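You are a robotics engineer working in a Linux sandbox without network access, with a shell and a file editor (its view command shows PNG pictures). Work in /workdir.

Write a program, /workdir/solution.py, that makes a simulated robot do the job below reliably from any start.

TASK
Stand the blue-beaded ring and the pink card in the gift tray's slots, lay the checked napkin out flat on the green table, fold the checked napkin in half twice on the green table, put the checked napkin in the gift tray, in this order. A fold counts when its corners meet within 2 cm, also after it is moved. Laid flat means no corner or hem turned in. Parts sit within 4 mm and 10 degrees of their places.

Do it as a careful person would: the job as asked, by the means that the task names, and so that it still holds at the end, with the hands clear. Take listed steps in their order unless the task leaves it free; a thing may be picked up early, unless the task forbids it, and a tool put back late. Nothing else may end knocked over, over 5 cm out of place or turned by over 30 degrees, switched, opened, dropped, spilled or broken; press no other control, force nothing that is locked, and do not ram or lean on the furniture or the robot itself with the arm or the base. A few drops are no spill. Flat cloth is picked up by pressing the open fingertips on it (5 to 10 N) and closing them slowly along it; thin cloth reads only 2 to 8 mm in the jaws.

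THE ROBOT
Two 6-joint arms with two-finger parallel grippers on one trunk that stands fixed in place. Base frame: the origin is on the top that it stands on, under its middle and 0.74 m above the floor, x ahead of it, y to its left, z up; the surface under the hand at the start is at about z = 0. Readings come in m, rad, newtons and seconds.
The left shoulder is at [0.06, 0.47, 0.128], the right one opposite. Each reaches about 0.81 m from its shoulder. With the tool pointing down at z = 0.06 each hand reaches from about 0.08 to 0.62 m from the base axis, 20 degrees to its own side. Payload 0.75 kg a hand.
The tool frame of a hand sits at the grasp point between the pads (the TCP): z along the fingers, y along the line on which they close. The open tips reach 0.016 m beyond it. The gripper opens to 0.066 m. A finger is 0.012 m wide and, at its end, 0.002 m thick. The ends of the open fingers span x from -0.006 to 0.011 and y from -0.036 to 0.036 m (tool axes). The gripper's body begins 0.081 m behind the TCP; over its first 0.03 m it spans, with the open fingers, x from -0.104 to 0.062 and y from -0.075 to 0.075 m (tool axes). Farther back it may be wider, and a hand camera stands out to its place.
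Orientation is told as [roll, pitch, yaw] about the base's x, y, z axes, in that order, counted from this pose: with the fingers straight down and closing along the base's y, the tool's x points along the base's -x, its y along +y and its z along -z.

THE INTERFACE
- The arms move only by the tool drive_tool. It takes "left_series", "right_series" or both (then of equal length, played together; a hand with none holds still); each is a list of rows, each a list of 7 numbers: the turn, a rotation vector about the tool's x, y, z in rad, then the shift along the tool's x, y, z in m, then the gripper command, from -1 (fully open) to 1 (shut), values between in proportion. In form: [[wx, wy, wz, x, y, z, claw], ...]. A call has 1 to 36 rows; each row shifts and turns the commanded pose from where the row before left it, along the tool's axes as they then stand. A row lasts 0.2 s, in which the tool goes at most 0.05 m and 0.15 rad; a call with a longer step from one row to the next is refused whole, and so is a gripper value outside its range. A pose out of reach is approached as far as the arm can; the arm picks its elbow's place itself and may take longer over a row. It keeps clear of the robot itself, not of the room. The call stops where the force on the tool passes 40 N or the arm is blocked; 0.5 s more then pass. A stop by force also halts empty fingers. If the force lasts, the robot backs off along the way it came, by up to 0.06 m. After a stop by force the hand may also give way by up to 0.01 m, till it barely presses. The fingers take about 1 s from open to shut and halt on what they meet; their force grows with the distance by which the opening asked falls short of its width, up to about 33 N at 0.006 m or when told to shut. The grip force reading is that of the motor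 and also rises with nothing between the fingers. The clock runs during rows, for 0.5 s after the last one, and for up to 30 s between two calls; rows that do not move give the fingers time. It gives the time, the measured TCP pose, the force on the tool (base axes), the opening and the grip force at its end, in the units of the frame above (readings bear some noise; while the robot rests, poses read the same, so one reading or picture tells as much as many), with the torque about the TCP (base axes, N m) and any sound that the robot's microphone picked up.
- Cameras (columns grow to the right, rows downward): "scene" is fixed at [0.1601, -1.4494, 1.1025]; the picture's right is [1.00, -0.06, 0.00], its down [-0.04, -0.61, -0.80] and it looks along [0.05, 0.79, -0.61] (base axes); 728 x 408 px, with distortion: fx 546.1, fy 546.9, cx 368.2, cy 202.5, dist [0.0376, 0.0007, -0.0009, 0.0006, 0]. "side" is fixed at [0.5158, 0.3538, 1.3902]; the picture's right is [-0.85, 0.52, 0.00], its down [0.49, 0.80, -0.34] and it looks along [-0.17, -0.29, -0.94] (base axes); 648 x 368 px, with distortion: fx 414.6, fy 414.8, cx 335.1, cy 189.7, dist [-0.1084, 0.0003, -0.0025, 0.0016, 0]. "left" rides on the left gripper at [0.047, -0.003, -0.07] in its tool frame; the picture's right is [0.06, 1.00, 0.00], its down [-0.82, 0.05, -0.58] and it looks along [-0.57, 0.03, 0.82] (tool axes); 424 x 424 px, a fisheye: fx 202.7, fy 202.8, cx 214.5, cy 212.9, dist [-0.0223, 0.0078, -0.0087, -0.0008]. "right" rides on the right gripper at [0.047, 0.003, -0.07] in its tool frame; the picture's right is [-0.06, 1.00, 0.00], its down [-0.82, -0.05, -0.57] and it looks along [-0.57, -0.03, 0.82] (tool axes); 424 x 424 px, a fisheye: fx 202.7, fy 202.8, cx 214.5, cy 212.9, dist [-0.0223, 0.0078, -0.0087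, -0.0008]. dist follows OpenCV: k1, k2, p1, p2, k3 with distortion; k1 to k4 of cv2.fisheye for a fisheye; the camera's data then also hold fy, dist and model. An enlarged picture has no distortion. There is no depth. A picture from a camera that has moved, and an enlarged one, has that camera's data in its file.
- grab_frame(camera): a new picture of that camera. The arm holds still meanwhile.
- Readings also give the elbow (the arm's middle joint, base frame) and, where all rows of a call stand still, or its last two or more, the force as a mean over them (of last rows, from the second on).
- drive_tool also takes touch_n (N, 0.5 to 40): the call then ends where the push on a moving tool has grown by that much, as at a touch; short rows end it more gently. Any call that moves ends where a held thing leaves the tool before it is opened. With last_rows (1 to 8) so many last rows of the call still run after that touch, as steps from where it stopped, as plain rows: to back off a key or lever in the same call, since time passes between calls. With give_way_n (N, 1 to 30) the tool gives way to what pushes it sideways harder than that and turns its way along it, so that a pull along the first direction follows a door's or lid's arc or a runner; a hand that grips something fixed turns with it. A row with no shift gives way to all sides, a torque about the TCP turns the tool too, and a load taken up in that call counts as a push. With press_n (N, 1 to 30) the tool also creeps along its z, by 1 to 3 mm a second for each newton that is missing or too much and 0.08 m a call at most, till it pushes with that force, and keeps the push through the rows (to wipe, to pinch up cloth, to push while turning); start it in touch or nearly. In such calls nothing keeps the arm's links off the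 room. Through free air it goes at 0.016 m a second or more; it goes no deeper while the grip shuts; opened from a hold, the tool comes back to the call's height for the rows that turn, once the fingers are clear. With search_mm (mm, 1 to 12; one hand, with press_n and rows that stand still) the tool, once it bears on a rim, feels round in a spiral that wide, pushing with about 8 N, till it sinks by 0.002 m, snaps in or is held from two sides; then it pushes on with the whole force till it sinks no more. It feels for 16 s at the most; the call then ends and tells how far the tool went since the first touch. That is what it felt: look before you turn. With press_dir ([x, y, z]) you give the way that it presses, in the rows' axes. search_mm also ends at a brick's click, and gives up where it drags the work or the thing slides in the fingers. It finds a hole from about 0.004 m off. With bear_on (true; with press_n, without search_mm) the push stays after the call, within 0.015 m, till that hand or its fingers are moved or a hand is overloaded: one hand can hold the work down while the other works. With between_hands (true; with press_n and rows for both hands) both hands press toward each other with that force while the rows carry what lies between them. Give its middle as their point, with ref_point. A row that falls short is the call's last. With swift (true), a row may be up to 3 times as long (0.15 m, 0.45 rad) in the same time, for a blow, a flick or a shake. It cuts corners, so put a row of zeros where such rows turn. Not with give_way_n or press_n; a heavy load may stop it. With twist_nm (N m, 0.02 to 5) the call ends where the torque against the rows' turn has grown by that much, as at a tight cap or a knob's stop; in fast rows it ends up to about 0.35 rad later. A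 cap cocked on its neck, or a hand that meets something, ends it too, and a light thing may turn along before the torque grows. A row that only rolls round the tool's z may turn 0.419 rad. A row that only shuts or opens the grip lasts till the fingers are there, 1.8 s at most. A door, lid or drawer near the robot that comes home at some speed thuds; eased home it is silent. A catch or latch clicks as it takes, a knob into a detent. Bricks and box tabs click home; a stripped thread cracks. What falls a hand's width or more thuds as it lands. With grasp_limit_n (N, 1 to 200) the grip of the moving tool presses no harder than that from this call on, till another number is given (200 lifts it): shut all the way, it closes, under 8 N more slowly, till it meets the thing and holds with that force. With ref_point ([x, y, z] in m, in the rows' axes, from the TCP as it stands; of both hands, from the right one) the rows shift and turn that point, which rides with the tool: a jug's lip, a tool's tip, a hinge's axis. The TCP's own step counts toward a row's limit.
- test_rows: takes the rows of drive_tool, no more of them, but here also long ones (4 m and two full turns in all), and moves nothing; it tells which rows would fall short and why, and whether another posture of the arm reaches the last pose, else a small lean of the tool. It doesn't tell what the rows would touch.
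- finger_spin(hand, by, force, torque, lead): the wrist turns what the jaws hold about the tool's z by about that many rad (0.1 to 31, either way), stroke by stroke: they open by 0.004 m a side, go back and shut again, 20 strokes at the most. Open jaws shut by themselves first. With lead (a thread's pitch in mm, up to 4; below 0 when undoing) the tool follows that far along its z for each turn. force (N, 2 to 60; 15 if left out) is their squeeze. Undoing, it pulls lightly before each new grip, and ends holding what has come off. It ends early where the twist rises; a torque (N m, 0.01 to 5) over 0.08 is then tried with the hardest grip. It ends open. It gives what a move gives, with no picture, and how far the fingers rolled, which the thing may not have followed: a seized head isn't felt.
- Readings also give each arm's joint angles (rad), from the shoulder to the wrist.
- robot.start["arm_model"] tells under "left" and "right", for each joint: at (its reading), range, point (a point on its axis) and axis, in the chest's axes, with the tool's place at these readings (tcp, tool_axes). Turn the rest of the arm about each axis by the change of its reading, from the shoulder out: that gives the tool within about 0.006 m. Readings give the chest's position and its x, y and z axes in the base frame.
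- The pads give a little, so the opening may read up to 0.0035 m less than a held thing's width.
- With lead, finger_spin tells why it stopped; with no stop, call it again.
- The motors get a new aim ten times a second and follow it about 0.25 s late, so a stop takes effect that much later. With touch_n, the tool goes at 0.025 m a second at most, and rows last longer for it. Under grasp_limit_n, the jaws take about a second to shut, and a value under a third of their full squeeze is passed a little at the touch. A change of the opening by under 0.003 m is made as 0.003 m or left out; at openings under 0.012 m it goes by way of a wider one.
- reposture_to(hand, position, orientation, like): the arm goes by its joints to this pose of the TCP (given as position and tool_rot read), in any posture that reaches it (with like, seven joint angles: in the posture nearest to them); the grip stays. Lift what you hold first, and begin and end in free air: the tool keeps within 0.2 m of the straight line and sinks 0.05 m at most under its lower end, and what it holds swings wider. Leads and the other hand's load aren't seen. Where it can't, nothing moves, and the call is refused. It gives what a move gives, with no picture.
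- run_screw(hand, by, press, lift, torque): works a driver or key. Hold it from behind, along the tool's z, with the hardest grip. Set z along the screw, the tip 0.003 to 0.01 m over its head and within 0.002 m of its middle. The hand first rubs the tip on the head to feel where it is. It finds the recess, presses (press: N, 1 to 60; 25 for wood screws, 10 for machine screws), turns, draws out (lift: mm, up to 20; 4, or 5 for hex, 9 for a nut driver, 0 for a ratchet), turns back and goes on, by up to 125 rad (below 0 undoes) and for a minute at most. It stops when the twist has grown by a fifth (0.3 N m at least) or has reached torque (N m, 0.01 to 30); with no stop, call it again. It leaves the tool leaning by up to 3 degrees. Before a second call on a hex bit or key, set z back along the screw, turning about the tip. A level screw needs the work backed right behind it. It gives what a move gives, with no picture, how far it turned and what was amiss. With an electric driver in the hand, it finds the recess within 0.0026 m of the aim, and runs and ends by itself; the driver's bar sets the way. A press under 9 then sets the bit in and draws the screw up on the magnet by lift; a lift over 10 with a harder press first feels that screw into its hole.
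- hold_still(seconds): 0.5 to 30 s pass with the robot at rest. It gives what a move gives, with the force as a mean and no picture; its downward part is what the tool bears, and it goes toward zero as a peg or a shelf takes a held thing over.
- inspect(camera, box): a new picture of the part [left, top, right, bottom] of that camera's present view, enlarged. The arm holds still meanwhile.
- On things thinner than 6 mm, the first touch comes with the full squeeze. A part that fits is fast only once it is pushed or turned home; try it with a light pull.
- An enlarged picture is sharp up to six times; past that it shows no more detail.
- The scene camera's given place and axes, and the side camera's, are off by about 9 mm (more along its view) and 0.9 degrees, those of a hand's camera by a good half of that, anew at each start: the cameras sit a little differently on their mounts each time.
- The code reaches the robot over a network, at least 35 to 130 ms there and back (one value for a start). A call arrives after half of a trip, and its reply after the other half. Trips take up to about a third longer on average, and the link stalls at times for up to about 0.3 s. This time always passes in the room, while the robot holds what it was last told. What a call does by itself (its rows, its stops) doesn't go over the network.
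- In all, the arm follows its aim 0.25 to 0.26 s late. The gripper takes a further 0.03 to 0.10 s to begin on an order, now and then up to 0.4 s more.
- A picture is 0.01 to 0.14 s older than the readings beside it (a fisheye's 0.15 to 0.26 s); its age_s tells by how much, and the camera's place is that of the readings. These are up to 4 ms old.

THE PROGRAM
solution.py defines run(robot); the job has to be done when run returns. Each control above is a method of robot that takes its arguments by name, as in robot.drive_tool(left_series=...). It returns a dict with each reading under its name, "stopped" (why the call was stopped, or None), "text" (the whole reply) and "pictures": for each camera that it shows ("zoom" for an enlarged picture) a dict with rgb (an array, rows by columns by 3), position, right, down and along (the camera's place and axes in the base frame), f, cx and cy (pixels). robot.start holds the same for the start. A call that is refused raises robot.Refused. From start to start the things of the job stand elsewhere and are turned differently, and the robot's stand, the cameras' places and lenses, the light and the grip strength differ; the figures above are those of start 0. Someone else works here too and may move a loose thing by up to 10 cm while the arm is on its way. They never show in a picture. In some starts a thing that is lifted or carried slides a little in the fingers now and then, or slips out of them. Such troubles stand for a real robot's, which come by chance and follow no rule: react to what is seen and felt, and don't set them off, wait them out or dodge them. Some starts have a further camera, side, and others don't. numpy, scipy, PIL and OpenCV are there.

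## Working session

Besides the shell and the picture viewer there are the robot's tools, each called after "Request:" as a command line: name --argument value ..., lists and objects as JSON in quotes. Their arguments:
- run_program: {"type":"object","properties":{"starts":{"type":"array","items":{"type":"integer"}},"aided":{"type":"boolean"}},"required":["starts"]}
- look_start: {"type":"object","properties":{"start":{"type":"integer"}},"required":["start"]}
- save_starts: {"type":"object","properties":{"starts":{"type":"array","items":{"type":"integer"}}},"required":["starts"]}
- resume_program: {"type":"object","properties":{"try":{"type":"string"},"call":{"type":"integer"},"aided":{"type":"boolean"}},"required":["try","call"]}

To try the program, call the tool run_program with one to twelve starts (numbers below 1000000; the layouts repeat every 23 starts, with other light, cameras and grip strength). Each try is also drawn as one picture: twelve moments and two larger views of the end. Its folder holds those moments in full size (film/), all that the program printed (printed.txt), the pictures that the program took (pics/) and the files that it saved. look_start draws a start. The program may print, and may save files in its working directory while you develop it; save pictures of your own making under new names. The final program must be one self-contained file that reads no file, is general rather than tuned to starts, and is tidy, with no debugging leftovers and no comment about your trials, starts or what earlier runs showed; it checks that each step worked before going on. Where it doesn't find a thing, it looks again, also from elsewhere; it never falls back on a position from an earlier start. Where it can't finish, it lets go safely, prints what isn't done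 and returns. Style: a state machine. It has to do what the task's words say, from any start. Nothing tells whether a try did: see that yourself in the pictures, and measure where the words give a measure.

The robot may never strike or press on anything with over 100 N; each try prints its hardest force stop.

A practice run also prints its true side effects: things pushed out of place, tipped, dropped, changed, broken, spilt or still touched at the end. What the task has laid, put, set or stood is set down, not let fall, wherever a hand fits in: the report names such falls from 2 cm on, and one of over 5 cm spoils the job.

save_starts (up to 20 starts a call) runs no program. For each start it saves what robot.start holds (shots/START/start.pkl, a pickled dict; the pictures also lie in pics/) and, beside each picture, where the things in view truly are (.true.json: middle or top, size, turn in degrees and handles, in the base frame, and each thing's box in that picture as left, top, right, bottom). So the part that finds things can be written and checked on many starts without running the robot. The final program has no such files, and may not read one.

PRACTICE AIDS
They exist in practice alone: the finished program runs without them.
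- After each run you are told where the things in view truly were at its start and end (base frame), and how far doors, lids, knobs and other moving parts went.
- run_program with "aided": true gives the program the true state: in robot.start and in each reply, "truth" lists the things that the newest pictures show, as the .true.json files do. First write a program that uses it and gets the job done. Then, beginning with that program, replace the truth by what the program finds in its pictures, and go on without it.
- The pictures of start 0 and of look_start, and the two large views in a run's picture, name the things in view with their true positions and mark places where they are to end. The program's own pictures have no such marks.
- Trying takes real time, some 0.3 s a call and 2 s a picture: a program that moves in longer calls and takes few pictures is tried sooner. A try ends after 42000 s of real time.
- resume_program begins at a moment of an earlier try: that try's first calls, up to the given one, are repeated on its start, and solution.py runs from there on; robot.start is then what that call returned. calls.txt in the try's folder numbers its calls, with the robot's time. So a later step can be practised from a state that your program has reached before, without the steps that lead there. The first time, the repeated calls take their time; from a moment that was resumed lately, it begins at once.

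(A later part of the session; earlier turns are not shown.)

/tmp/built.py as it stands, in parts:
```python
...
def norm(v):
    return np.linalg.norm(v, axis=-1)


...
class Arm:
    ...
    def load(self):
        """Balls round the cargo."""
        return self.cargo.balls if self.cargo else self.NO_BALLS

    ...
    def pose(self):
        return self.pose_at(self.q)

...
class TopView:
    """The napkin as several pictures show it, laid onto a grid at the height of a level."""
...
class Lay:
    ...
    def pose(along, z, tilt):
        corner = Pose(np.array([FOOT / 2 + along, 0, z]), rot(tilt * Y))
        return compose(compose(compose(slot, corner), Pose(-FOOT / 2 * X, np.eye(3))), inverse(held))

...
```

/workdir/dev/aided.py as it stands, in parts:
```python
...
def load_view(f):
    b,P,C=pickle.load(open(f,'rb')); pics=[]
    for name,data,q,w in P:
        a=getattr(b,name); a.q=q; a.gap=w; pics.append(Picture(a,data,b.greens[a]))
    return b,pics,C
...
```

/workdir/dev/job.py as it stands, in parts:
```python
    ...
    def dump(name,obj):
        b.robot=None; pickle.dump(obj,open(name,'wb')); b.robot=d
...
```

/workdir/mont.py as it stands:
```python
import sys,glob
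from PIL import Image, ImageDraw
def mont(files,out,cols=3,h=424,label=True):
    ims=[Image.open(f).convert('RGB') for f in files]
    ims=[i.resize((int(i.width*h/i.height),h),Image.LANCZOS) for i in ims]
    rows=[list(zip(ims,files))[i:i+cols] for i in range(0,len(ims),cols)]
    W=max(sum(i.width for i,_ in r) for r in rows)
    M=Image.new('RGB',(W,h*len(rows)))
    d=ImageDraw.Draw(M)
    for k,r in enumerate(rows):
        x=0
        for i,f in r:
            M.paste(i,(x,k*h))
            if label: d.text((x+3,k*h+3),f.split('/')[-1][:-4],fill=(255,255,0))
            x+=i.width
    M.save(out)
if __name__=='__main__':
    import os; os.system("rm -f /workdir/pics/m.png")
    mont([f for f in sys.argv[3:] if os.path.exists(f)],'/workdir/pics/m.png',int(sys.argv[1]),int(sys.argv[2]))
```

```bash
cd /workdir && cat /tmp/f1.py; cat /tmp/q2.py; cat dev/exp.py; cat dev/job.py | head -150
```

```text
import sys,glob,re; sys.path[:0]=['/workdir/dev','/workdir/src']
from lab import *
for run in sorted(glob.glob('/workdir/runs/09[1-9]_*')+glob.glob('/workdir/runs/10*')):
    if not os.path.exists(run+'/out.txt'): continue
    tops=sorted(glob.glob(run+'/v/*_top.pkl')); txt=open(run+'/out.txt').read()
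    for n in re.findall(r'(\d+) t\d+ == first_fold',txt):
        k=[i for i,t in enumerate(tops) if int(os.path.basename(t)[:3])==int(n)]
        if not k or k[0]+1>=len(tops): continue
        b,pics,C0=load_view(tops[k[0]]); C1=pickle.load(open(tops[k[0]+1],'rb'))[2]
        b.room.boxes.pop("mast's foot",None); top=TopView(pics,b.room); q=top.quad().corners
        idx=[[i for i in np.argsort(C0[:,0]) if (C0[i,1]>C0[:,1].mean())==side] for side in(False,True)]
        s=''
        for near,far in idx:
            qn,qf=(q[norm((q-C0[i])[:,:2]).argmin()] for i in(near,far))
            ax=unit(qf-qn); ch=top.chart(); 
            s+=' | far-near %s z %2.0f %2.0f  seen-true %3.0f %3.0f len %.0f'%(mm((C1[far]-C1[near])[:2]),C1[far,2]*1e3,C1[near,2]*1e3,(qn-C0[near])@ax*1e3,(qf-C0[far])@ax*1e3,norm(C0[far]-C0[near])*1e3)
        seg=txt[txt.index(n+' t',txt.index('== first_fold')-30 if 0 else 0):]
        seg=txt[re.search(n+r' t\d+ == first_fold',txt).start():]; m=re.search(r'pinch (.*)',seg)
        print(run[-11:].replace('_start','/'),n,'turn %3.0f'%np.degrees(bearing(C0[idx[0][1]]-C0[idx[0][0]])),s,m and m[1][:42])
import sys; sys.path[:0]=['/workdir/dev','/workdir/src']
from lab import *
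Q=pickle.load(open('/tmp/quarters.pkl','rb')); out={}
HOOK[0]=lambda tag,*a: out.__setitem__(tag,a)
print(type(Q[0]), Q[0].keys() if isinstance(Q[0],dict) else len(Q[0]))
for r in Q:
    name,z,worst,C,top,bed,n=[r[k] for k in 'name z worst C top bed n'.split()] if isinstance(r,dict) else r
    quad=top.quad(); f=folds_of(quad); rm=rumple(top); closed=unit(at_height(quad.corners.mean(0)-C.mean(0),0))
    home=flap_is_home(top,quad.corners,closed,FLAP_MISS+0.003*bool(bed))
    print(name,n,'z',z,'worst',worst,'bed' if bed else '   ','folds',f,'rumple %.3f'%out['rumple'][0],'tip',mm(out['flap'][0]),'%.2f'%out['flap'][1],'HOME' if home and rm is None else '', mm(quad.sides),'%.0f'%(quad.strays*1e3),mm(quad.cuts))
"""dev: capped runs with the truth deciding what is flat or folded"""
from job import *
import g_cloth, f_map
TCAP=[760]
def true_folds(d):
    t=d.truth['checked napkin']; C=np.array(t['own_corners']); D=np.sort(norm(C[:,None]-C),1)
    if D.max()<0.0205: return 2
    if D[:,1].max()<0.02 and D[:,2].min()>0.3: return 1
    if D[:,1].min()>0.329 and t['lies_open']>=0.96: return 0
    return None
def sides(d):
    t=d.truth['checked napkin']; C=np.array(t['own_corners']); c=C.mean(0); o=np.argsort(np.arctan2(*(C-c)[:,1::-1].T))
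    return ' '.join('%d:%s'%(i,(C[i]*1e3).round().astype(int)) for i in o)
def gated(d,job,cap,gate=True,films=True):
    own=g_cloth.folds_of; log0=HOOK[0]
    def log(tag,*a):
        if tag=='napkin':
            log0(tag,a[0],(own(a[0].quad()),true_folds(d)))
            return
        if tag=='state' and d.t>TCAP[0]: i_job.STATES.update({k:State(0,None) for k in('flatten','ring','card')})
        if tag=='slid' or tag=='cloth' and a[0] in('opened','nipped','pinched','alone'): return
        if tag=='state': print(f'[real {time.time()-d.t0:.0f}]',end=' ')
        if tag=='centre': print(f' {d.n} centre',*[np.round(x,4) if not isinstance(x,Arm) else '' for x in a]); return
        if tag=='taut':
            log0(tag,*a)
            if films: film(d,'taut',('scene',),[0.42,0,0.2],0.27); print('     hang',sides(d))
            return
        if tag=='laid':
            if films: film(d,'laid',('scene',),[0.38,0,0.03],0.24); print(f' {d.n} laid',ntr(d)[1],sides(d))
            return
        log0(tag,*a)
    HOOK[0]=log
    if gate: i_job.folds_of=lambda quad: true_folds(d)
    i_job.STATES['inspect_napkin']=State(job.visits['inspect_napkin']+cap,'inspect_napkin')
    i_job.STATES['flatten']=State(job.visits['flatten']+cap-1,'inspect_napkin')
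def batch(variants,cap):
    def go(robot):
        v=variants[startno()]; V.update(v); d=begin(robot); print('variant',v)
        job=Job(d); d.body=job.body; hook(d,job); gated(d,job,cap,gate=False,films=False)
        finish=job.finish; job.finish=lambda:None; job.__dict__.pop('finish'); Job.finish,fin=(lambda s:None),Job.finish
        job.run()
        if job.visits['inspect_napkin']==0:
            print('RIGID FAILED',job.done); job.recover(Trouble('x'),False); job.room.boxes.pop('napkin',None); job.run('inspect_napkin')
        fin(job); report(d)
    return guarded(go)
def cloth_batch(variants,gate=True,films=False):
    def go(robot):
        v=variants.get(startno(),{}); V.update(v); V['quick']=1; d=begin(robot); print('variant',v)
        job=Job(d); d.body=job.body; hook(d,job); gated(d,job,40,gate=gate,films=films); log1=HOOK[0]
        def log(tag,*a):
            if tag=='state' and a[0]=='to_edge': i_job.STATES['flatten']=State(0,None)
            if tag=='state': print(f'[real {time.time()-d.t0:.0f}]',end=' ')
            if tag=='cloth' and a[0] in('opened','nipped','pinched','alone','drawn') or tag=='slid': return
            log1(tag,*a)
        HOOK[0]=log; Job.finish=lambda s:None
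        job.survey(); del job.room.boxes['napkin']; job.run('inspect_napkin'); report(d)
    return guarded(go)
def mixed(cloth_only,soft=5700,hard=7200):
    def go(robot):
        V['quick']=1; d=begin(robot); job=Job(d); d.body=job.body; hook(d,job); gated(d,job,110,gate=False,films=False); log1=HOOK[0]
        def log(tag,*a):
            if tag=='state' and time.time()-d.t0>soft: i_job.STATES.update({k:State(0,None) for k in('flatten','ring','card')})
            if tag=='state' and time.time()-d.t0>hard: i_job.STATES.update({k:State(0,None) for k in i_job.STATES if k not in('inspect_napkin','block_back')})
            log1(tag,*a)
        HOOK[0]=log; Job.finish,fin=(lambda s:None),Job.finish
        if startno() in cloth_only:
            job.survey(); del job.room.boxes['napkin']; job.run('inspect_napkin'); return report(d)
        job.run()
        if job.visits['inspect_napkin']==0:
            print('RIGID FAILED',job.done); job.recover(Trouble('x'),False); job.room.boxes.pop('napkin',None); job.run('inspect_napkin')
        fin(job); report(d)
    return guarded(go)
"""dev wrapper: the job with logging against the truth"""
from aided import *
import i_job
from i_job import *
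NAMES={'cornered ring':'blue-beaded ring','ring':'blue-beaded ring','fallen ring':'blue-beaded ring','card':'pink card','stand':'card stand','block':'ring block','full stand':'card stand'}
def tr(d,n):
    t=d.truth.get(NAMES[n]); return '%s %s y%.0f t%.0f'%(n,(np.array(t['centre'])*1e3).round().astype(int),t['yaw'],t['tilt']) if t else ''
def ntr(d):
    t=d.truth.get('checked napkin')
    if not t or 'own_corners' not in t: return None,''
    C=np.array(t['own_corners']); D=norm(C[:,None]-C)*1e3
    s='open %.2f top %.0f'%(t['lies_open'],t['top_z']*1e3)
    if D.max()<60: s+=' worst %.0f '%D.max()+' '.join(str((c*1e3).round().astype(int)) for c in C[np.argsort(-C[:,2])])
    elif np.sort(D,1)[:,1].max()<50: s+=' pairs %.0f %.0f '%(np.sort(D,1)[:,1].min(),np.sort(D,1)[:,1].max())+' '.join(str((c*1e3).round().astype(int)) for c in C[np.lexsort((-C[:,2],C[:,1]>C[:,1].mean()))])
    return C,s
def hook(d,job,verbose=1):
    b=job.body; cur=['ring']; store=[]; os.makedirs('v',exist_ok=True); last={}
    def dump(name,obj):
        b.robot=None; pickle.dump(obj,open(name,'wb')); b.robot=d
    def peek():
        if d.truth: d.inspect(camera='right',box=[150,150,270,270])
    import g_cloth
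    if not hasattr(g_cloth,'ov0'): g_cloth.ov0=g_cloth.overview
    def ov(body,c):
        last['pics']=g_cloth.ov0(body,c); return last['pics']
    g_cloth.overview=i_job.overview=ov
    def log(tag,*a):
        if tag=='state':
            print(f'{d.n} t{d.t:.0f} == {a[0]}')
            if a[0]!='inspect_napkin': dump(f'c{d.n:03d}.pkl',(d.n,d.start,d.truth,job,a[0]))
        elif tag=='trouble':
            import traceback; print('   at','<'.join(f'{f.name}:{f.lineno}' for f in traceback.extract_tb(a[0].__traceback__)[:0:-1]))
        elif tag=='fit':
            p,name,f,q,f0=a; cv2.imwrite(f'v/{d.n:03d}_{name.replace(" ","")}_{p.arm.name}.png',fitpic(p)[...,::-1])
            if name in NAMES: cur[0]=name
            dump(f'v/{d.n:03d}_fit.pkl',(b,name,p.arm.name,p.data,p.q,p.width,f0,f,dict(d.truth)))
            print(f' {d.n} fit {p.arm.name[0]} {name} {told(f,f0)} q{q:.2f}', '|',tr(d,cur[0]))
        elif tag=='gripped': print(f' {d.n} gripped {a[0].gap} lean {np.degrees(np.arccos(min(1,-a[0].pose.R[2,2]))):.0f}')
        elif tag in('at','down'): print(f' {d.n} {tag}',told(a[1]))
        elif tag=='slot': peek(); print(f' {d.n} {a[1]}',told(a[2]),a[0].force.round(),'|',tr(d,cur[0]))
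        elif tag=='any ring': print(f' {d.n} any ring',told(a[0]),round(a[1],2),'|',tr(d,'ring'))
        elif tag=='napkin':
            tv=a[0]; C,s=ntr(d); q,_,dev,cuts=tv.quad(); last['tv']=tv; last['C']=C; last['f']=f'v/{d.n:03d}_top.png'
            print(f' {d.n} NAP area {tv.area:.4f} dev {dev*1e3:.0f} sides',(norm(np.roll(q,-1,0)-q)*1e3).round().astype(int),'folds',a[1],'|',s,'cuts',(cuts*1e3).round().astype(int))
            if tv.area>0.1: print('     flaw %.1f'%(tv.flaw()*1e3),'corners',np.round(np.array(tv.marks)[[0,4,11,15]]*1e3),'z',None if C is None else (C[:,2]*1e3).round())
            cv2.imwrite(last['f'],draw(tv,C)); dump(f'v/{d.n:03d}_top.pkl',(b,[(p.arm.name,p.data,p.q,p.width) for p in last['pics']],C))
        elif tag in('hem','trail'):
            pts=[g.p for g in a[0].grips] if tag=='hem' else [p.p for p in a[0].values()]
            print(f' {d.n} {tag}','%.2f%s'%(a[0].merit,a[0].kind[0].upper()) if tag=='hem' else [x.name for x in a[0]],*[(p[:2]*1e3).round().astype(int) for p in pts])
            cv2.imwrite(last['f'],draw(last['tv'],last['C'],pts)); last['C'] is None or print('     held',*[norm((last['C']-p)[:,:2]).argmin() for p in pts])
        elif tag=='press': last['press']=[((x.pose.p-P.p)*1e3).round(1).tolist() for x,P in a[0].items()]
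        elif tag=='shut': last['shut']=[x.gap for x in a[0]]
        elif tag=='lifted': print(f' {d.n} pinch',last['press'],last.get('shut'),[x.gap for x in a[0]])
        elif tag in('cloth','slid'):
            if d.truth:
                if tag=='cloth' and a[0] in('before','under','in') and not V.get('quick'): keep(d,a[0],b.zoom(b.right,b.right.pose.p,0.075))
                if tag=='cloth' and a[0] in('before','under','in') and V.get('quick'): pass
                else: film(d,a[0] if a else tag,('scene',),at_height(np.mean([x.pose.p for x in b.arms if x.pose.p[2]<0.15],0),0.02),0.16)
                C=ntr(d)[0]; print(f' {d.n}',tag,*a,*['%s %.4f'%((x.pose.p*1e3).round().astype(int),x.gap) for x in b.arms if x.pose.p[2]<0.15],'|',*[(c*1e3).round().astype(int) for c in C])
        elif tag=='flap': print('     flap tip',(a[0]*1e3).round(),'at %.2f'%a[1])
        elif tag=='rumple': print('     rumple %.3f'%a[0])
        elif tag=='stripe':
            print('     stripe',a[0].name,(a[2][:2]*1e3).round(1),'area %.4f'%a[1].area); cv2.imwrite(f'v/{d.n:03d}_stripe.png',cv2.resize(np.clip(a[1].rgb*[140,160,125],0,255).astype(np.uint8)[...,::-1],None,fx=4,fy=4))
        elif tag=='taut': print(f' {d.n} span {a[0]:.3f} -> {a[1]:.3f}',[x.gap for x in b.arms])
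        elif tag=='laid':
            if job.folds>0: peek(); print(f' {d.n} laid',ntr(d)[1])
        elif tag in('calibrated','tray','page'): print(' ',tag,*a)
    HOOK[0]=log
def report(d): print('END',int(d.t),'calls',d.n,*[tr(d,n) for n in('ring','card','stand','block')],ntr(d)[1])
def whole(robot):
    d=begin(robot); job=Job(d); d.body=job.body; hook(d,job); job.run(); report(d)
def go_on(robot,path,state=None):
    d=begin(robot); d.n,d.start,T,job,st=pickle.load(open(path,'rb')); d.truth={**T,**d.truth}; d.body=job.body; job.body.robot=d
    job.room.boxes.pop("mast's foot",None); job.__dict__.setdefault('strokes',0); hook(d,job); return d,job,state or st
```

```bash
cd /workdir && cat src/h_parts.py | sed -n 150,420p; python mont.py 3 420 runs/109_start106/film/01_45s.png runs/109_start106/film/02_84s.png runs/109_start113/film/11_*.png; ls runs/109_start113/film runs/109_start113/pics | tail -20
```

```text
def best_fit(picture, frame, edges, spread, slides=False):
    """Like refine; for a thing that may have slid in the fingers, also from where it may have slid to."""
    best = refine(picture, frame, edges, spread)
    for x, z in itertools.product((0, 0.012, -0.012), (-0.006, -0.02)) if slides else ():
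        if best[1] < 0.7:
            best = max(best, refine(picture, shifted(frame, frame.R @ [x, 0, z]), edges, spread), key=lambda fit: fit[1])
    return best


def measure(body, arm, name, frame, spread=None):
    """A thing's frame as a close look shows it, or None if it isn't about there."""
    item = ITEMS[name]
    picture = body.zoom(arm, frame.p + frame.R[:, 2] * (item.top - 0.02 if name == "fallen ring" else item.shape.top - 0.01), 0.065)
    seen, agreeing = best_fit(picture, frame, item.edges, spread or item.spread, slides=arm.cargo is not None)
    LOG('fit', picture, name, seen, agreeing, frame)
    return seen if agreeing > (0.27 if name == "full stand" else 0.42) else None


def cargo_of(name, grasp, frame_in_hand):
    """A thing in the hand. The card is given by its stand's frame, and lies flat between the pads."""
    held = frame_in_hand
    if name == "card":
        up, across = unit(held.R[:, 2] * [1, 0, 1]), np.sign(held.R[1, 1]) * Y
        held = Pose(held.p * [1, 0, 1] + CARD_FOOT * up, np.array([np.cross(across, up), across, up]).T)
    ring = name.endswith("ring")
    length, radius, foot = (0.092, 0.011, 0) if ring else (FOOT + 0.004, 0.008, 0) if name == "card" else (0.108, 0.018, -0.004)
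    top = RING.top if ring else ITEMS[name].top
    balls = np.array([[x, 0, z, radius] for x in np.linspace(radius - length / 2, length / 2 - radius, 5)
                      for z in np.linspace(foot + radius, max(top - radius, foot + radius), 4)] + [[0, 0, 0.062, 0.03]] * ring)
    return Cargo(name, held, np.c_[held.p + balls[:, :3] @ held.R.T, balls[:, 3]], grasp)


def clear_of(name, frame, pose):
    """How far a hand has to draw back from a grasp till its fingertips are above the thing."""
    return (ITEMS[name].top + max(frame.p[2], 0) + 0.002 - pose.p[2]) / -pose.R[2, 2]


def plan_carry(body, arm, start, goals, gap=0.0, skip=()):
    """Joint angles that carry the cargo from a posture to one of these frames, as low as the way allows.

    Frames near the first one are preferred, and the hand has to be able to draw back from there."""
    name, origin = arm.cargo.name, arm.pose_at(start)
    loose = [*skip, "napkin", "bed", "slots", ITEMS[name].place]
    ends = body.ranked(arm, [compose(goal, inverse(arm.cargo.held)) for goal in goals],
                       [100 * norm(goal.p - goals[0].p) for goal in goals], ["napkin", ITEMS[name].place])
    ends = [end for _, end, _ in ends[:20]
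            if body.ranked(arm, [backed(end, clear_of(name, compose(end, arm.cargo.held), end) + 0.015)], skip=loose)]
    skip = [*skip] if name == "card" else [*skip, ITEMS[name].place]
    for rise, aside, end in itertools.product((0.016, 0.04, 0.065, 0.1), (0, 0.06, -0.06, 0.13, -0.13), ends[:5]):
        z = max(origin.p[2] + rise, end.p[2])
        first, last = Pose(at_height(origin.p, z), origin.R), Pose(at_height(end.p, z), end.R)
        middle = shifted(blend(first, last, 0.5), aside * np.cross(Z, unit(last.p - first.p)))
        try:
            up = body.plan({arm: [first]}, {arm: start}, 0.008, loose)[arm]
            if body.clearance({arm: up[-1]}, skip=skip) < gap:
                continue
            over = body.plan({arm: [middle, last]}, {arm: up[-1]}, 0.025, skip)[arm]
            if min(body.clearance({arm: q}, skip=skip) for q in over) > gap:
                return up + over + body.plan({arm: [end]}, {arm: over[-1]}, 0.008, loose)[arm]
        except NoWay:
            continue
    raise NoWay(f"no free way to carry the {name}")


def choose_grasp(body, arm, name, goals):
    """The handiest grasp by which a hand can take a thing, and carry it to one of its goals if it has any; or None."""
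    item, frame = ITEMS[name], body.room.frames[ITEMS[name].place]
    skip, choices = [item.place, "napkin", "bed"], []
    with arm.supposing(OPEN):
        for grasp in item.grasps:
            pose, arm.width = compose(frame, grasp.pose), grasp.opening
            if sum(choice.cost < grasp.awkward for choice in choices) > 3 or pose.R[2, 2] > -0.55:
                continue
            here = [body.ranked(arm, [backed(pose, by)], skip=skip) for by in (0, clear_of(name, frame, pose) + 0.025)]
            there = all(here) and body.ranked(arm, [compose(goal, grasp.pose) for goal in goals or [frame]],
                                              [100 * norm(goal.p - goals[0].p) for goal in goals] or None, skip)
            if there:
                choices.append(Choice(grasp.awkward + here[0][0].cost + there[0].cost, grasp, here[0][0].q))
        for _, grasp, q in sorted(choices, key=lambda choice: choice.cost)[:5]:
            arm.width, arm.cargo = grasp.width, cargo_of(name, grasp, inverse(grasp.pose))
            try:
                if not goals or plan_carry(body, arm, q, goals, 0.005, ["arms"]):
                    return grasp
            except NoWay:
                continue
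    return None


def take(body, arm, name, grasp):
    """Close in on a thing, measuring it on the way, and grasp it."""
    item, room = ITEMS[name], body.room
    frame, skip = room.frames[item.place], [item.place, "napkin", "bed"]
    clear = clear_of(name, frame, compose(frame, grasp.pose))
    above = arm.solve(backed(compose(frame, grasp.pose), clear + 0.025))
    body.travel(body.alone(arm, above), widths={arm: grasp.opening})
    for stops, step in (([clear + 0.012, clear], 0.006), ([0.0], 0.008)):
        frame = measure(body, arm, name, frame)
        if frame is None:
            raise Trouble(f"the {name} is not where it was")
        note_place(room, name, frame)
        body.follow({arm: [backed(compose(frame, grasp.pose), by) for by in stops]}, step=step, rest=1, skip=skip)
    LOG('at', arm, compose(inverse(compose(frame, grasp.pose)), arm.pose))
    body.grip({arm: max(grasp.width - 0.016, 0.0)})
    LOG('gripped', arm)
    frame = -0.009 < arm.gap - grasp.width < 0.002 and measure(body, arm, name, frame, LOOSE if item.place == "ring" else None)
    if not frame:
        body.grip({arm: grasp.opening})
        body.move({arm: backed(arm.aim, clear + 0.025)}, step=0.015, skip=skip)
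        raise Trouble(f"the grasp of the {name} missed")
    note_place(room, "stand" if name == "card" else name, frame)
    room.homes.setdefault(item.place, level(frame, 0.0))
    arm.cargo = cargo_of(name, grasp._replace(width=arm.gap), compose(inverse(arm.pose), frame))


def seize(body, arm, name, goals):
    """Take a thing so that it can be carried to one of its goals; tells whether this hand has it.

    If a close look shows the chosen grasp to be out of reach, another one is chosen."""
    for _ in range(3):
        grasp = arm.cargo is None and choose_grasp(body, arm, name, goals)
        if not grasp:
            break
        with suppress(NoWay):
            take(body, arm, name, grasp)
    return arm.cargo is not None


def check_cargo(body, arm):
    """Measure anew how the cargo sits in the hand."""
    name, held, _, grasp = arm.cargo
    seen = measure(body, arm, name, compose(arm.pose, held), LOOSE)
    if seen is None:
        raise Trouble(f"the {name} is not in the hand as it was grasped")
    arm.cargo = cargo_of(name, grasp, compose(inverse(arm.pose), seen))


def carry(body, arm, goals):
    plan = plan_carry(body, arm, arm.goal, goals)
    if arm.cargo.name != "card":
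        body.room.boxes.pop(ITEMS[arm.cargo.name].place, None)
    body.run({arm: plan}, rest=1)


def let_go(body, arm):
    """Open the jaws, draw back and note where the cargo stands; returns its frame.

    The ring tips over easily, so the open jaws are first centred over its foot."""
    name, held, _, grasp = arm.cargo
    frame, skip = compose(arm.pose, held), [ITEMS[name].place, "napkin", "bed", "slots"]
    arm.cargo = None
    if name != "card":
        note_place(body.room, name, frame)
    body.grip({arm: grasp.opening}, pace=0.004)
    arm.push = np.zeros(3)
    seen = name == "ring" and measure(body, arm, name, frame, LOOSE)
    if seen:
        frame, across = seen, arm.pose.R[:, 1]
        off = (seen.p + RIM[0, 2] * Z - arm.pose.p) @ across
        LOG('centre', off)
        body.settle({arm: shifted(arm.pose, off * across)}, 0.0012, 2, skip)
    body.move({arm: backed(arm.aim, clear_of(name.replace("fallen ", ""), frame, arm.aim) + 0.025)},
              step=0.008, rest=1, skip=skip)
    return frame


def put_down(body, arm):
    """Stand the cargo on the table right below, or a little farther out if the arm can't fold up so far."""
    name, held = arm.cargo.name, arm.cargo.held
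    frame = compose(arm.aim, held)
    outward = unit(at_height(frame.p - arm.shoulder, 0))
    for by in (0.0, 0.006, 0.012, -0.008, 0.02):
        try:
            body.follow({arm: [compose(level(shifted(frame, by * outward), z), inverse(held)) for z in (0.008, 0.002)]},
                        step=0.004, free=False, skip=["napkin"])
        except NoWay:
            continue
        body.bear_down([arm], 3)
        LOG('down', arm, compose(arm.pose, held))
        return note_place(body.room, name, level(let_go(body, arm), 0.0))
    raise NoWay(f"the {name} can't be set down there")


def bring(body, arm, name, goals):
    """Move a thing to one of its goals; tells whether this hand can."""
    if not seize(body, arm, name, goals):
        return False
    carry(body, arm, goals)
    check_cargo(body, arm)
    put_down(body, arm)
    return True


def nudge_path(body, arm, frame, push, inward):
    """Poses of the shut fingers, in the stand's frame, that push its end on one side of the middle; or None."""
    along, skip, starts, costs = np.sign(push) * X, ["stand", "napkin"], [], []
    for off, yaw, lean, aside in itertools.product((0.005, 0.0), (np.pi / 2, -np.pi / 2), (0.45, 0.6, 0.75), (0.7, 1.0, 1.6)):
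        R = attitude(yaw, lean, bearing(along + aside * inward))
        leading = 0.005 * np.sign(R[:, 0] @ along) * R[:, 0]
        starts.append(compose(frame, Pose(0.012 * Z - (STAND.size[0] / 2 + 0.016) * along + off * inward - leading, R)))
        costs.append(-1000 * off)
    for _, start, q in body.ranked(arm, starts, costs, skip):
        last = shifted(start, push * frame.R[:, 0])
        path = [backed(start, 0.09), start, shifted(last, 0.012 * frame.R @ along), last, backed(last, 0.09)]
        try:
            rows = body.plan({arm: path}, {arm: q}, 0.02, skip + ["arms"])[arm]
        except NoWay:
            continue
        if all(arm.margin(row) > 0.04 and body.room.clearance(arm.balls(row), skip=skip) > 0.003 for row in rows):
            return [compose(inverse(frame), pose) for pose in path]
    return None


def plan_nudge(body, arm):
    """The lengthwise push, veering from the arm's base, after which the stand is surest to be within a grasp."""
    room, frame, options = body.room, body.room.frames["stand"], []
    inward = np.sign((arm.shoulder - frame.p) @ frame.R[:, 1]) * Y
    for push in (0.05, -0.05, 0.07, -0.07, 0.09, -0.09, 0.03, -0.03):
        outcomes = [compose(frame, Pose(0.9 * push * X - 0.01 * veer * abs(push) * inward, rot(-veer * push * inward[1] * Z)))
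                    for veer in (0.0, 2.0, 4.0)]
        with arm.supposing(0.0):
            path, graspable = nudge_path(body, arm, frame, push, inward), 0
        for outcome in outcomes if path else ():
            note_place(room, "full stand", outcome)
            corners = rectangle(outcome.p, bearing(outcome.R[:, 0]), STAND.size, 0.0)
            if room.distance(corners, ["stand", "napkin"]).min() > 0.005:
                graspable += choose_grasp(body, arm, "full stand", []) is not None
        options.append((graspable - 5 * abs(push), push, path))
        if graspable == 3:
            break
    note_place(room, "full stand", frame)
    merit, push, path = max(options, key=lambda option: option[0])
    if merit < 0:
        raise Trouble("the card is out of reach")
    return push, path


def nudge_stand(body, arm):
    """Push the stand out from beside an arm's base. If a close look shows the push to be out of reach, it is planned anew."""
    room = body.room
    note_place(room, "full stand", confirm(body, "full stand", room.frames["stand"]) or room.frames["stand"])
    for _ in range(4):
        push, path = plan_nudge(body, arm)
        body.travel(body.alone(arm, arm.solve(compose(room.frames["stand"], path[0]))), widths={arm: 0.0})
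        frame = measure(body, arm, "full stand", room.frames["stand"])
        if frame is None:
            raise Trouble("the stand is not where it was")
        frame = level(frame, 0.0)
        note_place(room, "full stand", frame)
        with suppress(NoWay):
            plans = body.plan({arm: [compose(frame, pose) for pose in path]}, {arm: arm.goal}, 0.008, ["stand", "napkin"])
            break
    else:
        raise NoWay("the stand can't be pushed from where it is")
    room.homes.setdefault("stand", frame)
    body.run(plans, free=False)
    note_place(room, "full stand", shifted(frame, push * frame.R[:, 0]))
    find(body, "full stand", room.frames["stand"].p)


def places_near(frame):
    """Frames just above the table, at this one and then a little off it."""
    return [shifted(frame, 0.012 * Z)] + [
        Pose(frame.p + radius * heading(angle) + 0.012 * Z, rot(turn * Z) @ frame.R)
        for radius, turn in ((0.012, 0), (0.024, 0), (0.028, 0.25), (0.028, -0.25), (0.034, 0), (0.038, 0.25), (0.038, -0.25))
        for angle in np.arange(8) * np.pi / 4]


def hand_over_places(room, name):
    """Frames just above free table between the hands."""
    places = [np.array([x, y, 0.0]) for x in (0.26, 0.21, 0.31, 0.36) for y in (-0.01, -0.06)]
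    place = max(places, key=lambda p: min(room.distance(p, [ITEMS[name].place]), 0.12) - 0.1 * norm(p - places[0]))
584_left.json
584_left.png
585_right.json
585_right.png
600_left.json
600_left.png
601_right.json
601_right.png
603_left.json
603_left.png
604_right.json
604_right.png
621_left.json
621_left.png
622_right.json
622_right.png
640_left.json
640_left.png
641_right.json
641_right.png
```

View /workdir/pics/m.png

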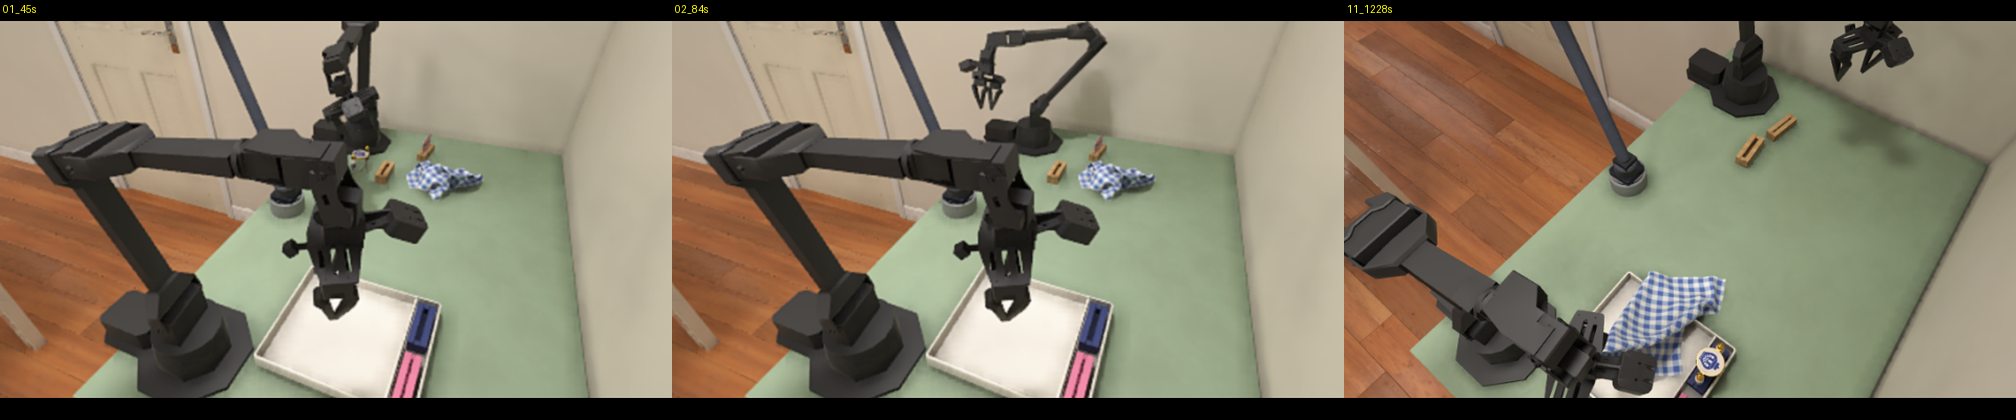

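```bash
cd /workdir && ls -la runs/109_start113/pics | tail -14; python - <<'E'
import sys,pickle; sys.path[:0]=['/workdir/dev','/workdir/src']
from lab import *
import i_job
for f in ('c000','c033','c035'):
    n,start,T,job,st=pickle.load(open(f'runs/109_start106/{f}.pkl','rb'))
    print(f,{k:(np.round(v['centre'],3).tolist(),round(v.get('yaw',0)),round(v.get('tilt',0))) for k,v in T.items() if 'centre' in v})
    print([ (a.name,np.round(a.pose.p,3)) for a in job.body.arms], {k:np.round(v.p,3) for k,v in job.room.frames.items()})
E
grep -n "34\|35" runs/109_start106/printed.txt | head -5; ls runs/109_start106
```

```text
-rw-r--r-- 1 agent agent    277 Jan  1  1970 601_right.json
-rw-r--r-- 1 agent agent 240755 Jan  1  1970 601_right.png
-rw-r--r-- 1 agent agent    277 Jan  1  1970 603_left.json
-rw-r--r-- 1 agent agent 280343 Jan  1  1970 603_left.png
-rw-r--r-- 1 agent agent    276 Jan  1  1970 604_right.json
-rw-r--r-- 1 agent agent 248496 Jan  1  1970 604_right.png
-rw-r--r-- 1 agent agent    278 Jan  1  1970 621_left.json
-rw-r--r-- 1 agent agent 283019 Jan  1  1970 621_left.png
-rw-r--r-- 1 agent agent    276 Jan  1  1970 622_right.json
-rw-r--r-- 1 agent agent 250917 Jan  1  1970 622_right.png
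-rw-r--r-- 1 agent agent    277 Jan  1  1970 640_left.json
-rw-r--r-- 1 agent agent 266042 Jan  1  1970 640_left.png
-rw-r--r-- 1 agent agent    276 Jan  1  1970 641_right.json
-rw-r--r-- 1 agent agent 236681 Jan  1  1970 641_right.png
c000 {'blue-beaded ring': ([0.122, 0.279, 0.038], -109, 0), 'pink card': ([0.303, 0.461, 0.038], -98, 2), 'checked napkin': ([0.378, 0.292, 0.024], 0, 0), 'card stand': ([0.305, 0.461, 0.013], -98, 0), 'ring block': ([0.21, 0.275, 0.015], -90, 0), 'gift tray': ([0.33, -0.33, 0.016], -90, 0)}
[('left', array([0.363, 0.416, 0.257])), ('right', array([ 0.286, -0.012,  0.209]))] {}
c033 {'blue-beaded ring': ([0.122, 0.279, 0.038], -109, 0), 'pink card': ([0.303, 0.461, 0.038], -98, 2), 'checked napkin': ([0.378, 0.292, 0.024], 0, 0), 'card stand': ([0.305, 0.461, 0.013], -98, 0), 'ring block': ([0.21, 0.275, 0.015], -90, 0), 'gift tray': ([0.33, -0.33, 0.016], -90, 0), 'fretwork pane': ([0.142, -0.75, 0.053], 0, 0)}
[('left', array([0.167, 0.333, 0.174])), ('right', array([ 0.34 , -0.44 ,  0.241]))] {'ring': array([0.123, 0.285, 0.   ]), 'stand': array([0.306, 0.458, 0.   ]), 'block': array([0.216, 0.28 , 0.   ])}
c035 {'blue-beaded ring': ([0.005, 0.275, 0.018], -113, 67), 'pink card': ([0.303, 0.461, 0.038], -98, 2), 'checked napkin': ([0.378, 0.292, 0.024], 0, 0), 'card stand': ([0.305, 0.461, 0.013], -98, 0), 'ring block': ([0.21, 0.275, 0.015], -90, 0), 'gift tray': ([0.33, -0.33, 0.016], -90, 0), 'fretwork pane': ([0.142, -0.75, 0.053], 0, 0)}
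[('left', array([0.122, 0.281, 0.101])), ('right', array([ 0.341, -0.439,  0.24 ]))] {'ring': array([0.123, 0.285, 0.   ]), 'stand': array([0.306, 0.458, 0.   ]), 'block': array([0.216, 0.28 , 0.   ])}
c000.pkl
c033.pkl
c035.pkl
c042.pkl
c049.pkl
c056.pkl
c063.pkl
c070.pkl
c077.pkl
c084.pkl
c091.pkl
c098.pkl
c105.pkl
c112.pkl
c119.pkl
c129.pkl
c145.pkl
c165.pkl
c182.pkl
c202.pkl
c222.pkl
c240.pkl
c257.pkl
c275.pkl
c294.pkl
c313.pkl
c324.pkl
c331.pkl
c348.pkl
c361.pkl
c373.pkl
c387.pkl
c404.pkl
c421.pkl
c437.pkl
c454.pkl
c471.pkl
c486.pkl
c505.pkl
c523.pkl
calls.txt
film
film.png
out.txt
pics
printed.txt
solution.py
v
```

```bash
cd /workdir && python mont.py 3 424 runs/109_start113/pics/584_left.png runs/109_start113/pics/585_right.png runs/109_start106/pics/035_*.png
```

```text
(no output)
```

View /workdir/pics/m.png

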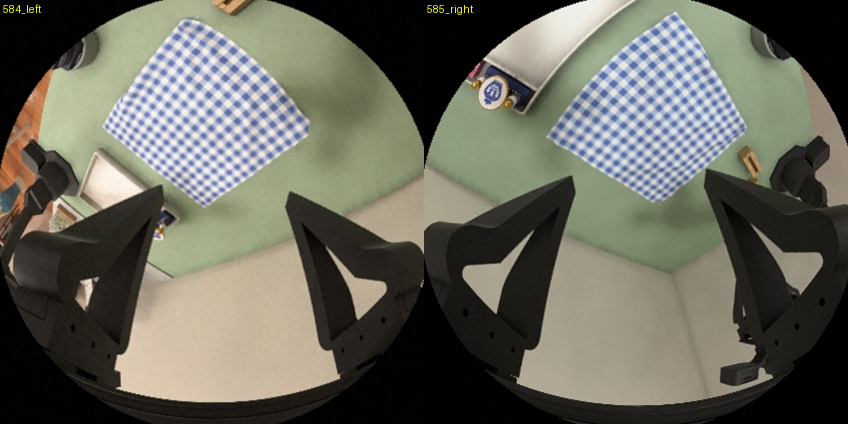

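```bash
cd /workdir && ls runs/109_start106/pics | sed -n 30,50p | tr '\n' ' '; python mont.py 4 424 runs/109_start113/pics/640_left.png runs/109_start113/pics/641_right.png runs/109_start106/pics/034_*.png runs/109_start106/pics/036_*.png
```

```text
022_left.png 023_right.json 023_right.png 026_left.json 026_left.png 027_right.json 027_right.png 030_left.json 030_left.png 031_right.json 031_right.png 034_left.json 034_left.png 036_left.json 036_left.png 039_left.json 039_left.png 040_zoom.json 040_zoom.png 043_zoom.json 043_zoom.png 
```

View /workdir/pics/m.png

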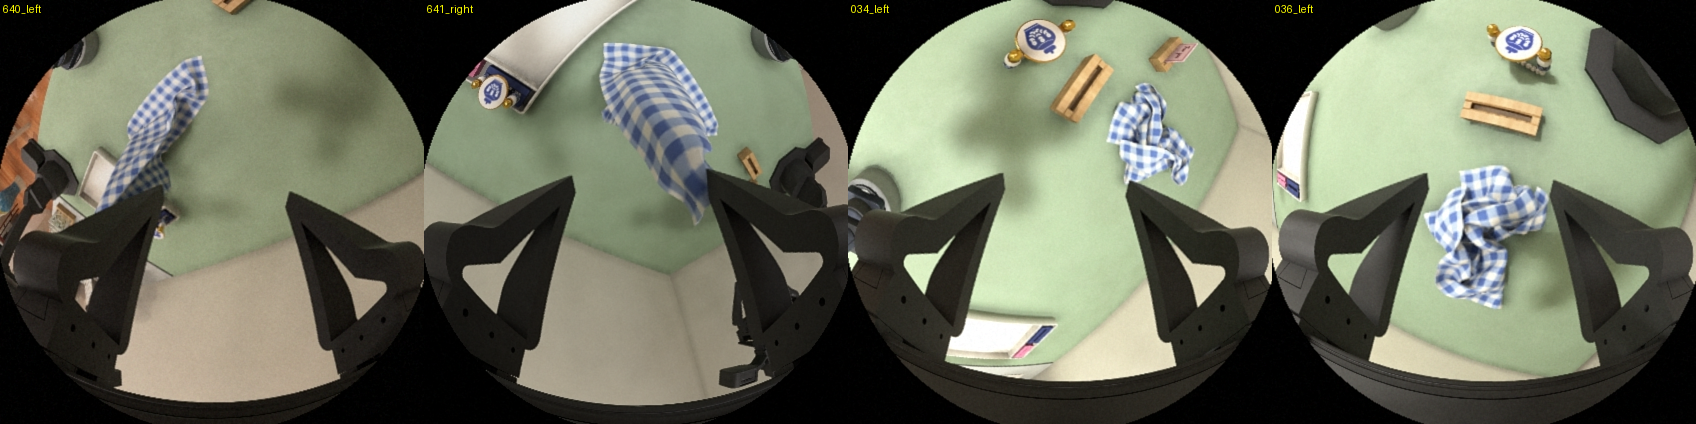

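```bash
cd /workdir && grep -h -c "NAP" runs/09*/out.txt runs/10*/out.txt | paste -sd+ | bc; grep -A3 -E "NAP.*top [1-9][0-9][0-9]" runs/0[6-9]*/out.txt runs/10*/out.txt | cut -c1-190 | head -40
cat > /tmp/h1.py <<'E'
import sys,glob,re; sys.path[:0]=['/workdir/dev','/workdir/src']
from lab import *
H=[]
for run in sorted(glob.glob('/workdir/runs/09[1-9]_*')+glob.glob('/workdir/runs/10*'))[int(sys.argv[1])::2]:
    for t in sorted(glob.glob(run+'/v/*_top.pkl')):
        C=pickle.load(open(t,'rb'))[2]
        if C is None: continue
        D=np.sort(norm(C[:,None]-C),1)
        if not(D[:,1].max()<0.06 and D[:,2].min()>0.28) or C[:,0].min()<0: continue
        b,pics,C=load_view(t); b.room.boxes.pop("mast's foot",None)
        try: top=TopView(pics,b.room,LAYER*2.25)
        except Exception as e: continue
        top.rgb=top.rgb.astype(np.float16)
        H.append((run[-11:].replace('_start','/')+'/'+os.path.basename(t)[:3],C,top))
pickle.dump(H,open(f'/tmp/halves{sys.argv[1]}.pkl','wb')); print(len(H))
E
(timeout 200 python /tmp/h1.py 0 & timeout 200 python /tmp/h1.py 1; wait)
```

```text
runs/062_start51/out.txt: 373 NAP area 0.0259 dev 23 sides [150 107 184 297] folds (None, None) | open 0.21 top 108 cuts [ 3  1  4 62]
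runs/062_start51/out.txt-373 t708 == flatten
runs/062_start51/out.txt- 373 trail ['right'] [469 -25]
runs/062_start51/out.txt- 379 pinch [[-0.3, 1.3, 2.1]] [0.0046] [0.0024]
--
runs/109_start113/out.txt: 585 NAP area 0.0356 dev 32 sides [130 172 284 245] folds (None, None) | open 0.25 top 316 cuts [ 5  6 15 31]
runs/109_start113/out.txt-Not done: lay the napkin out flat; fold the napkin twice; put the napkin in the tray.
runs/109_start113/out.txt-END 1227 calls 586 ring [ 455 -266   51] y-90 t0 card [ 455 -387   43] y90 t0 stand [234 404  13] y-100 t0 block [208 276  15] y-86 t0 open 0.34 top 246
26
30
bash: bc: command not found
```

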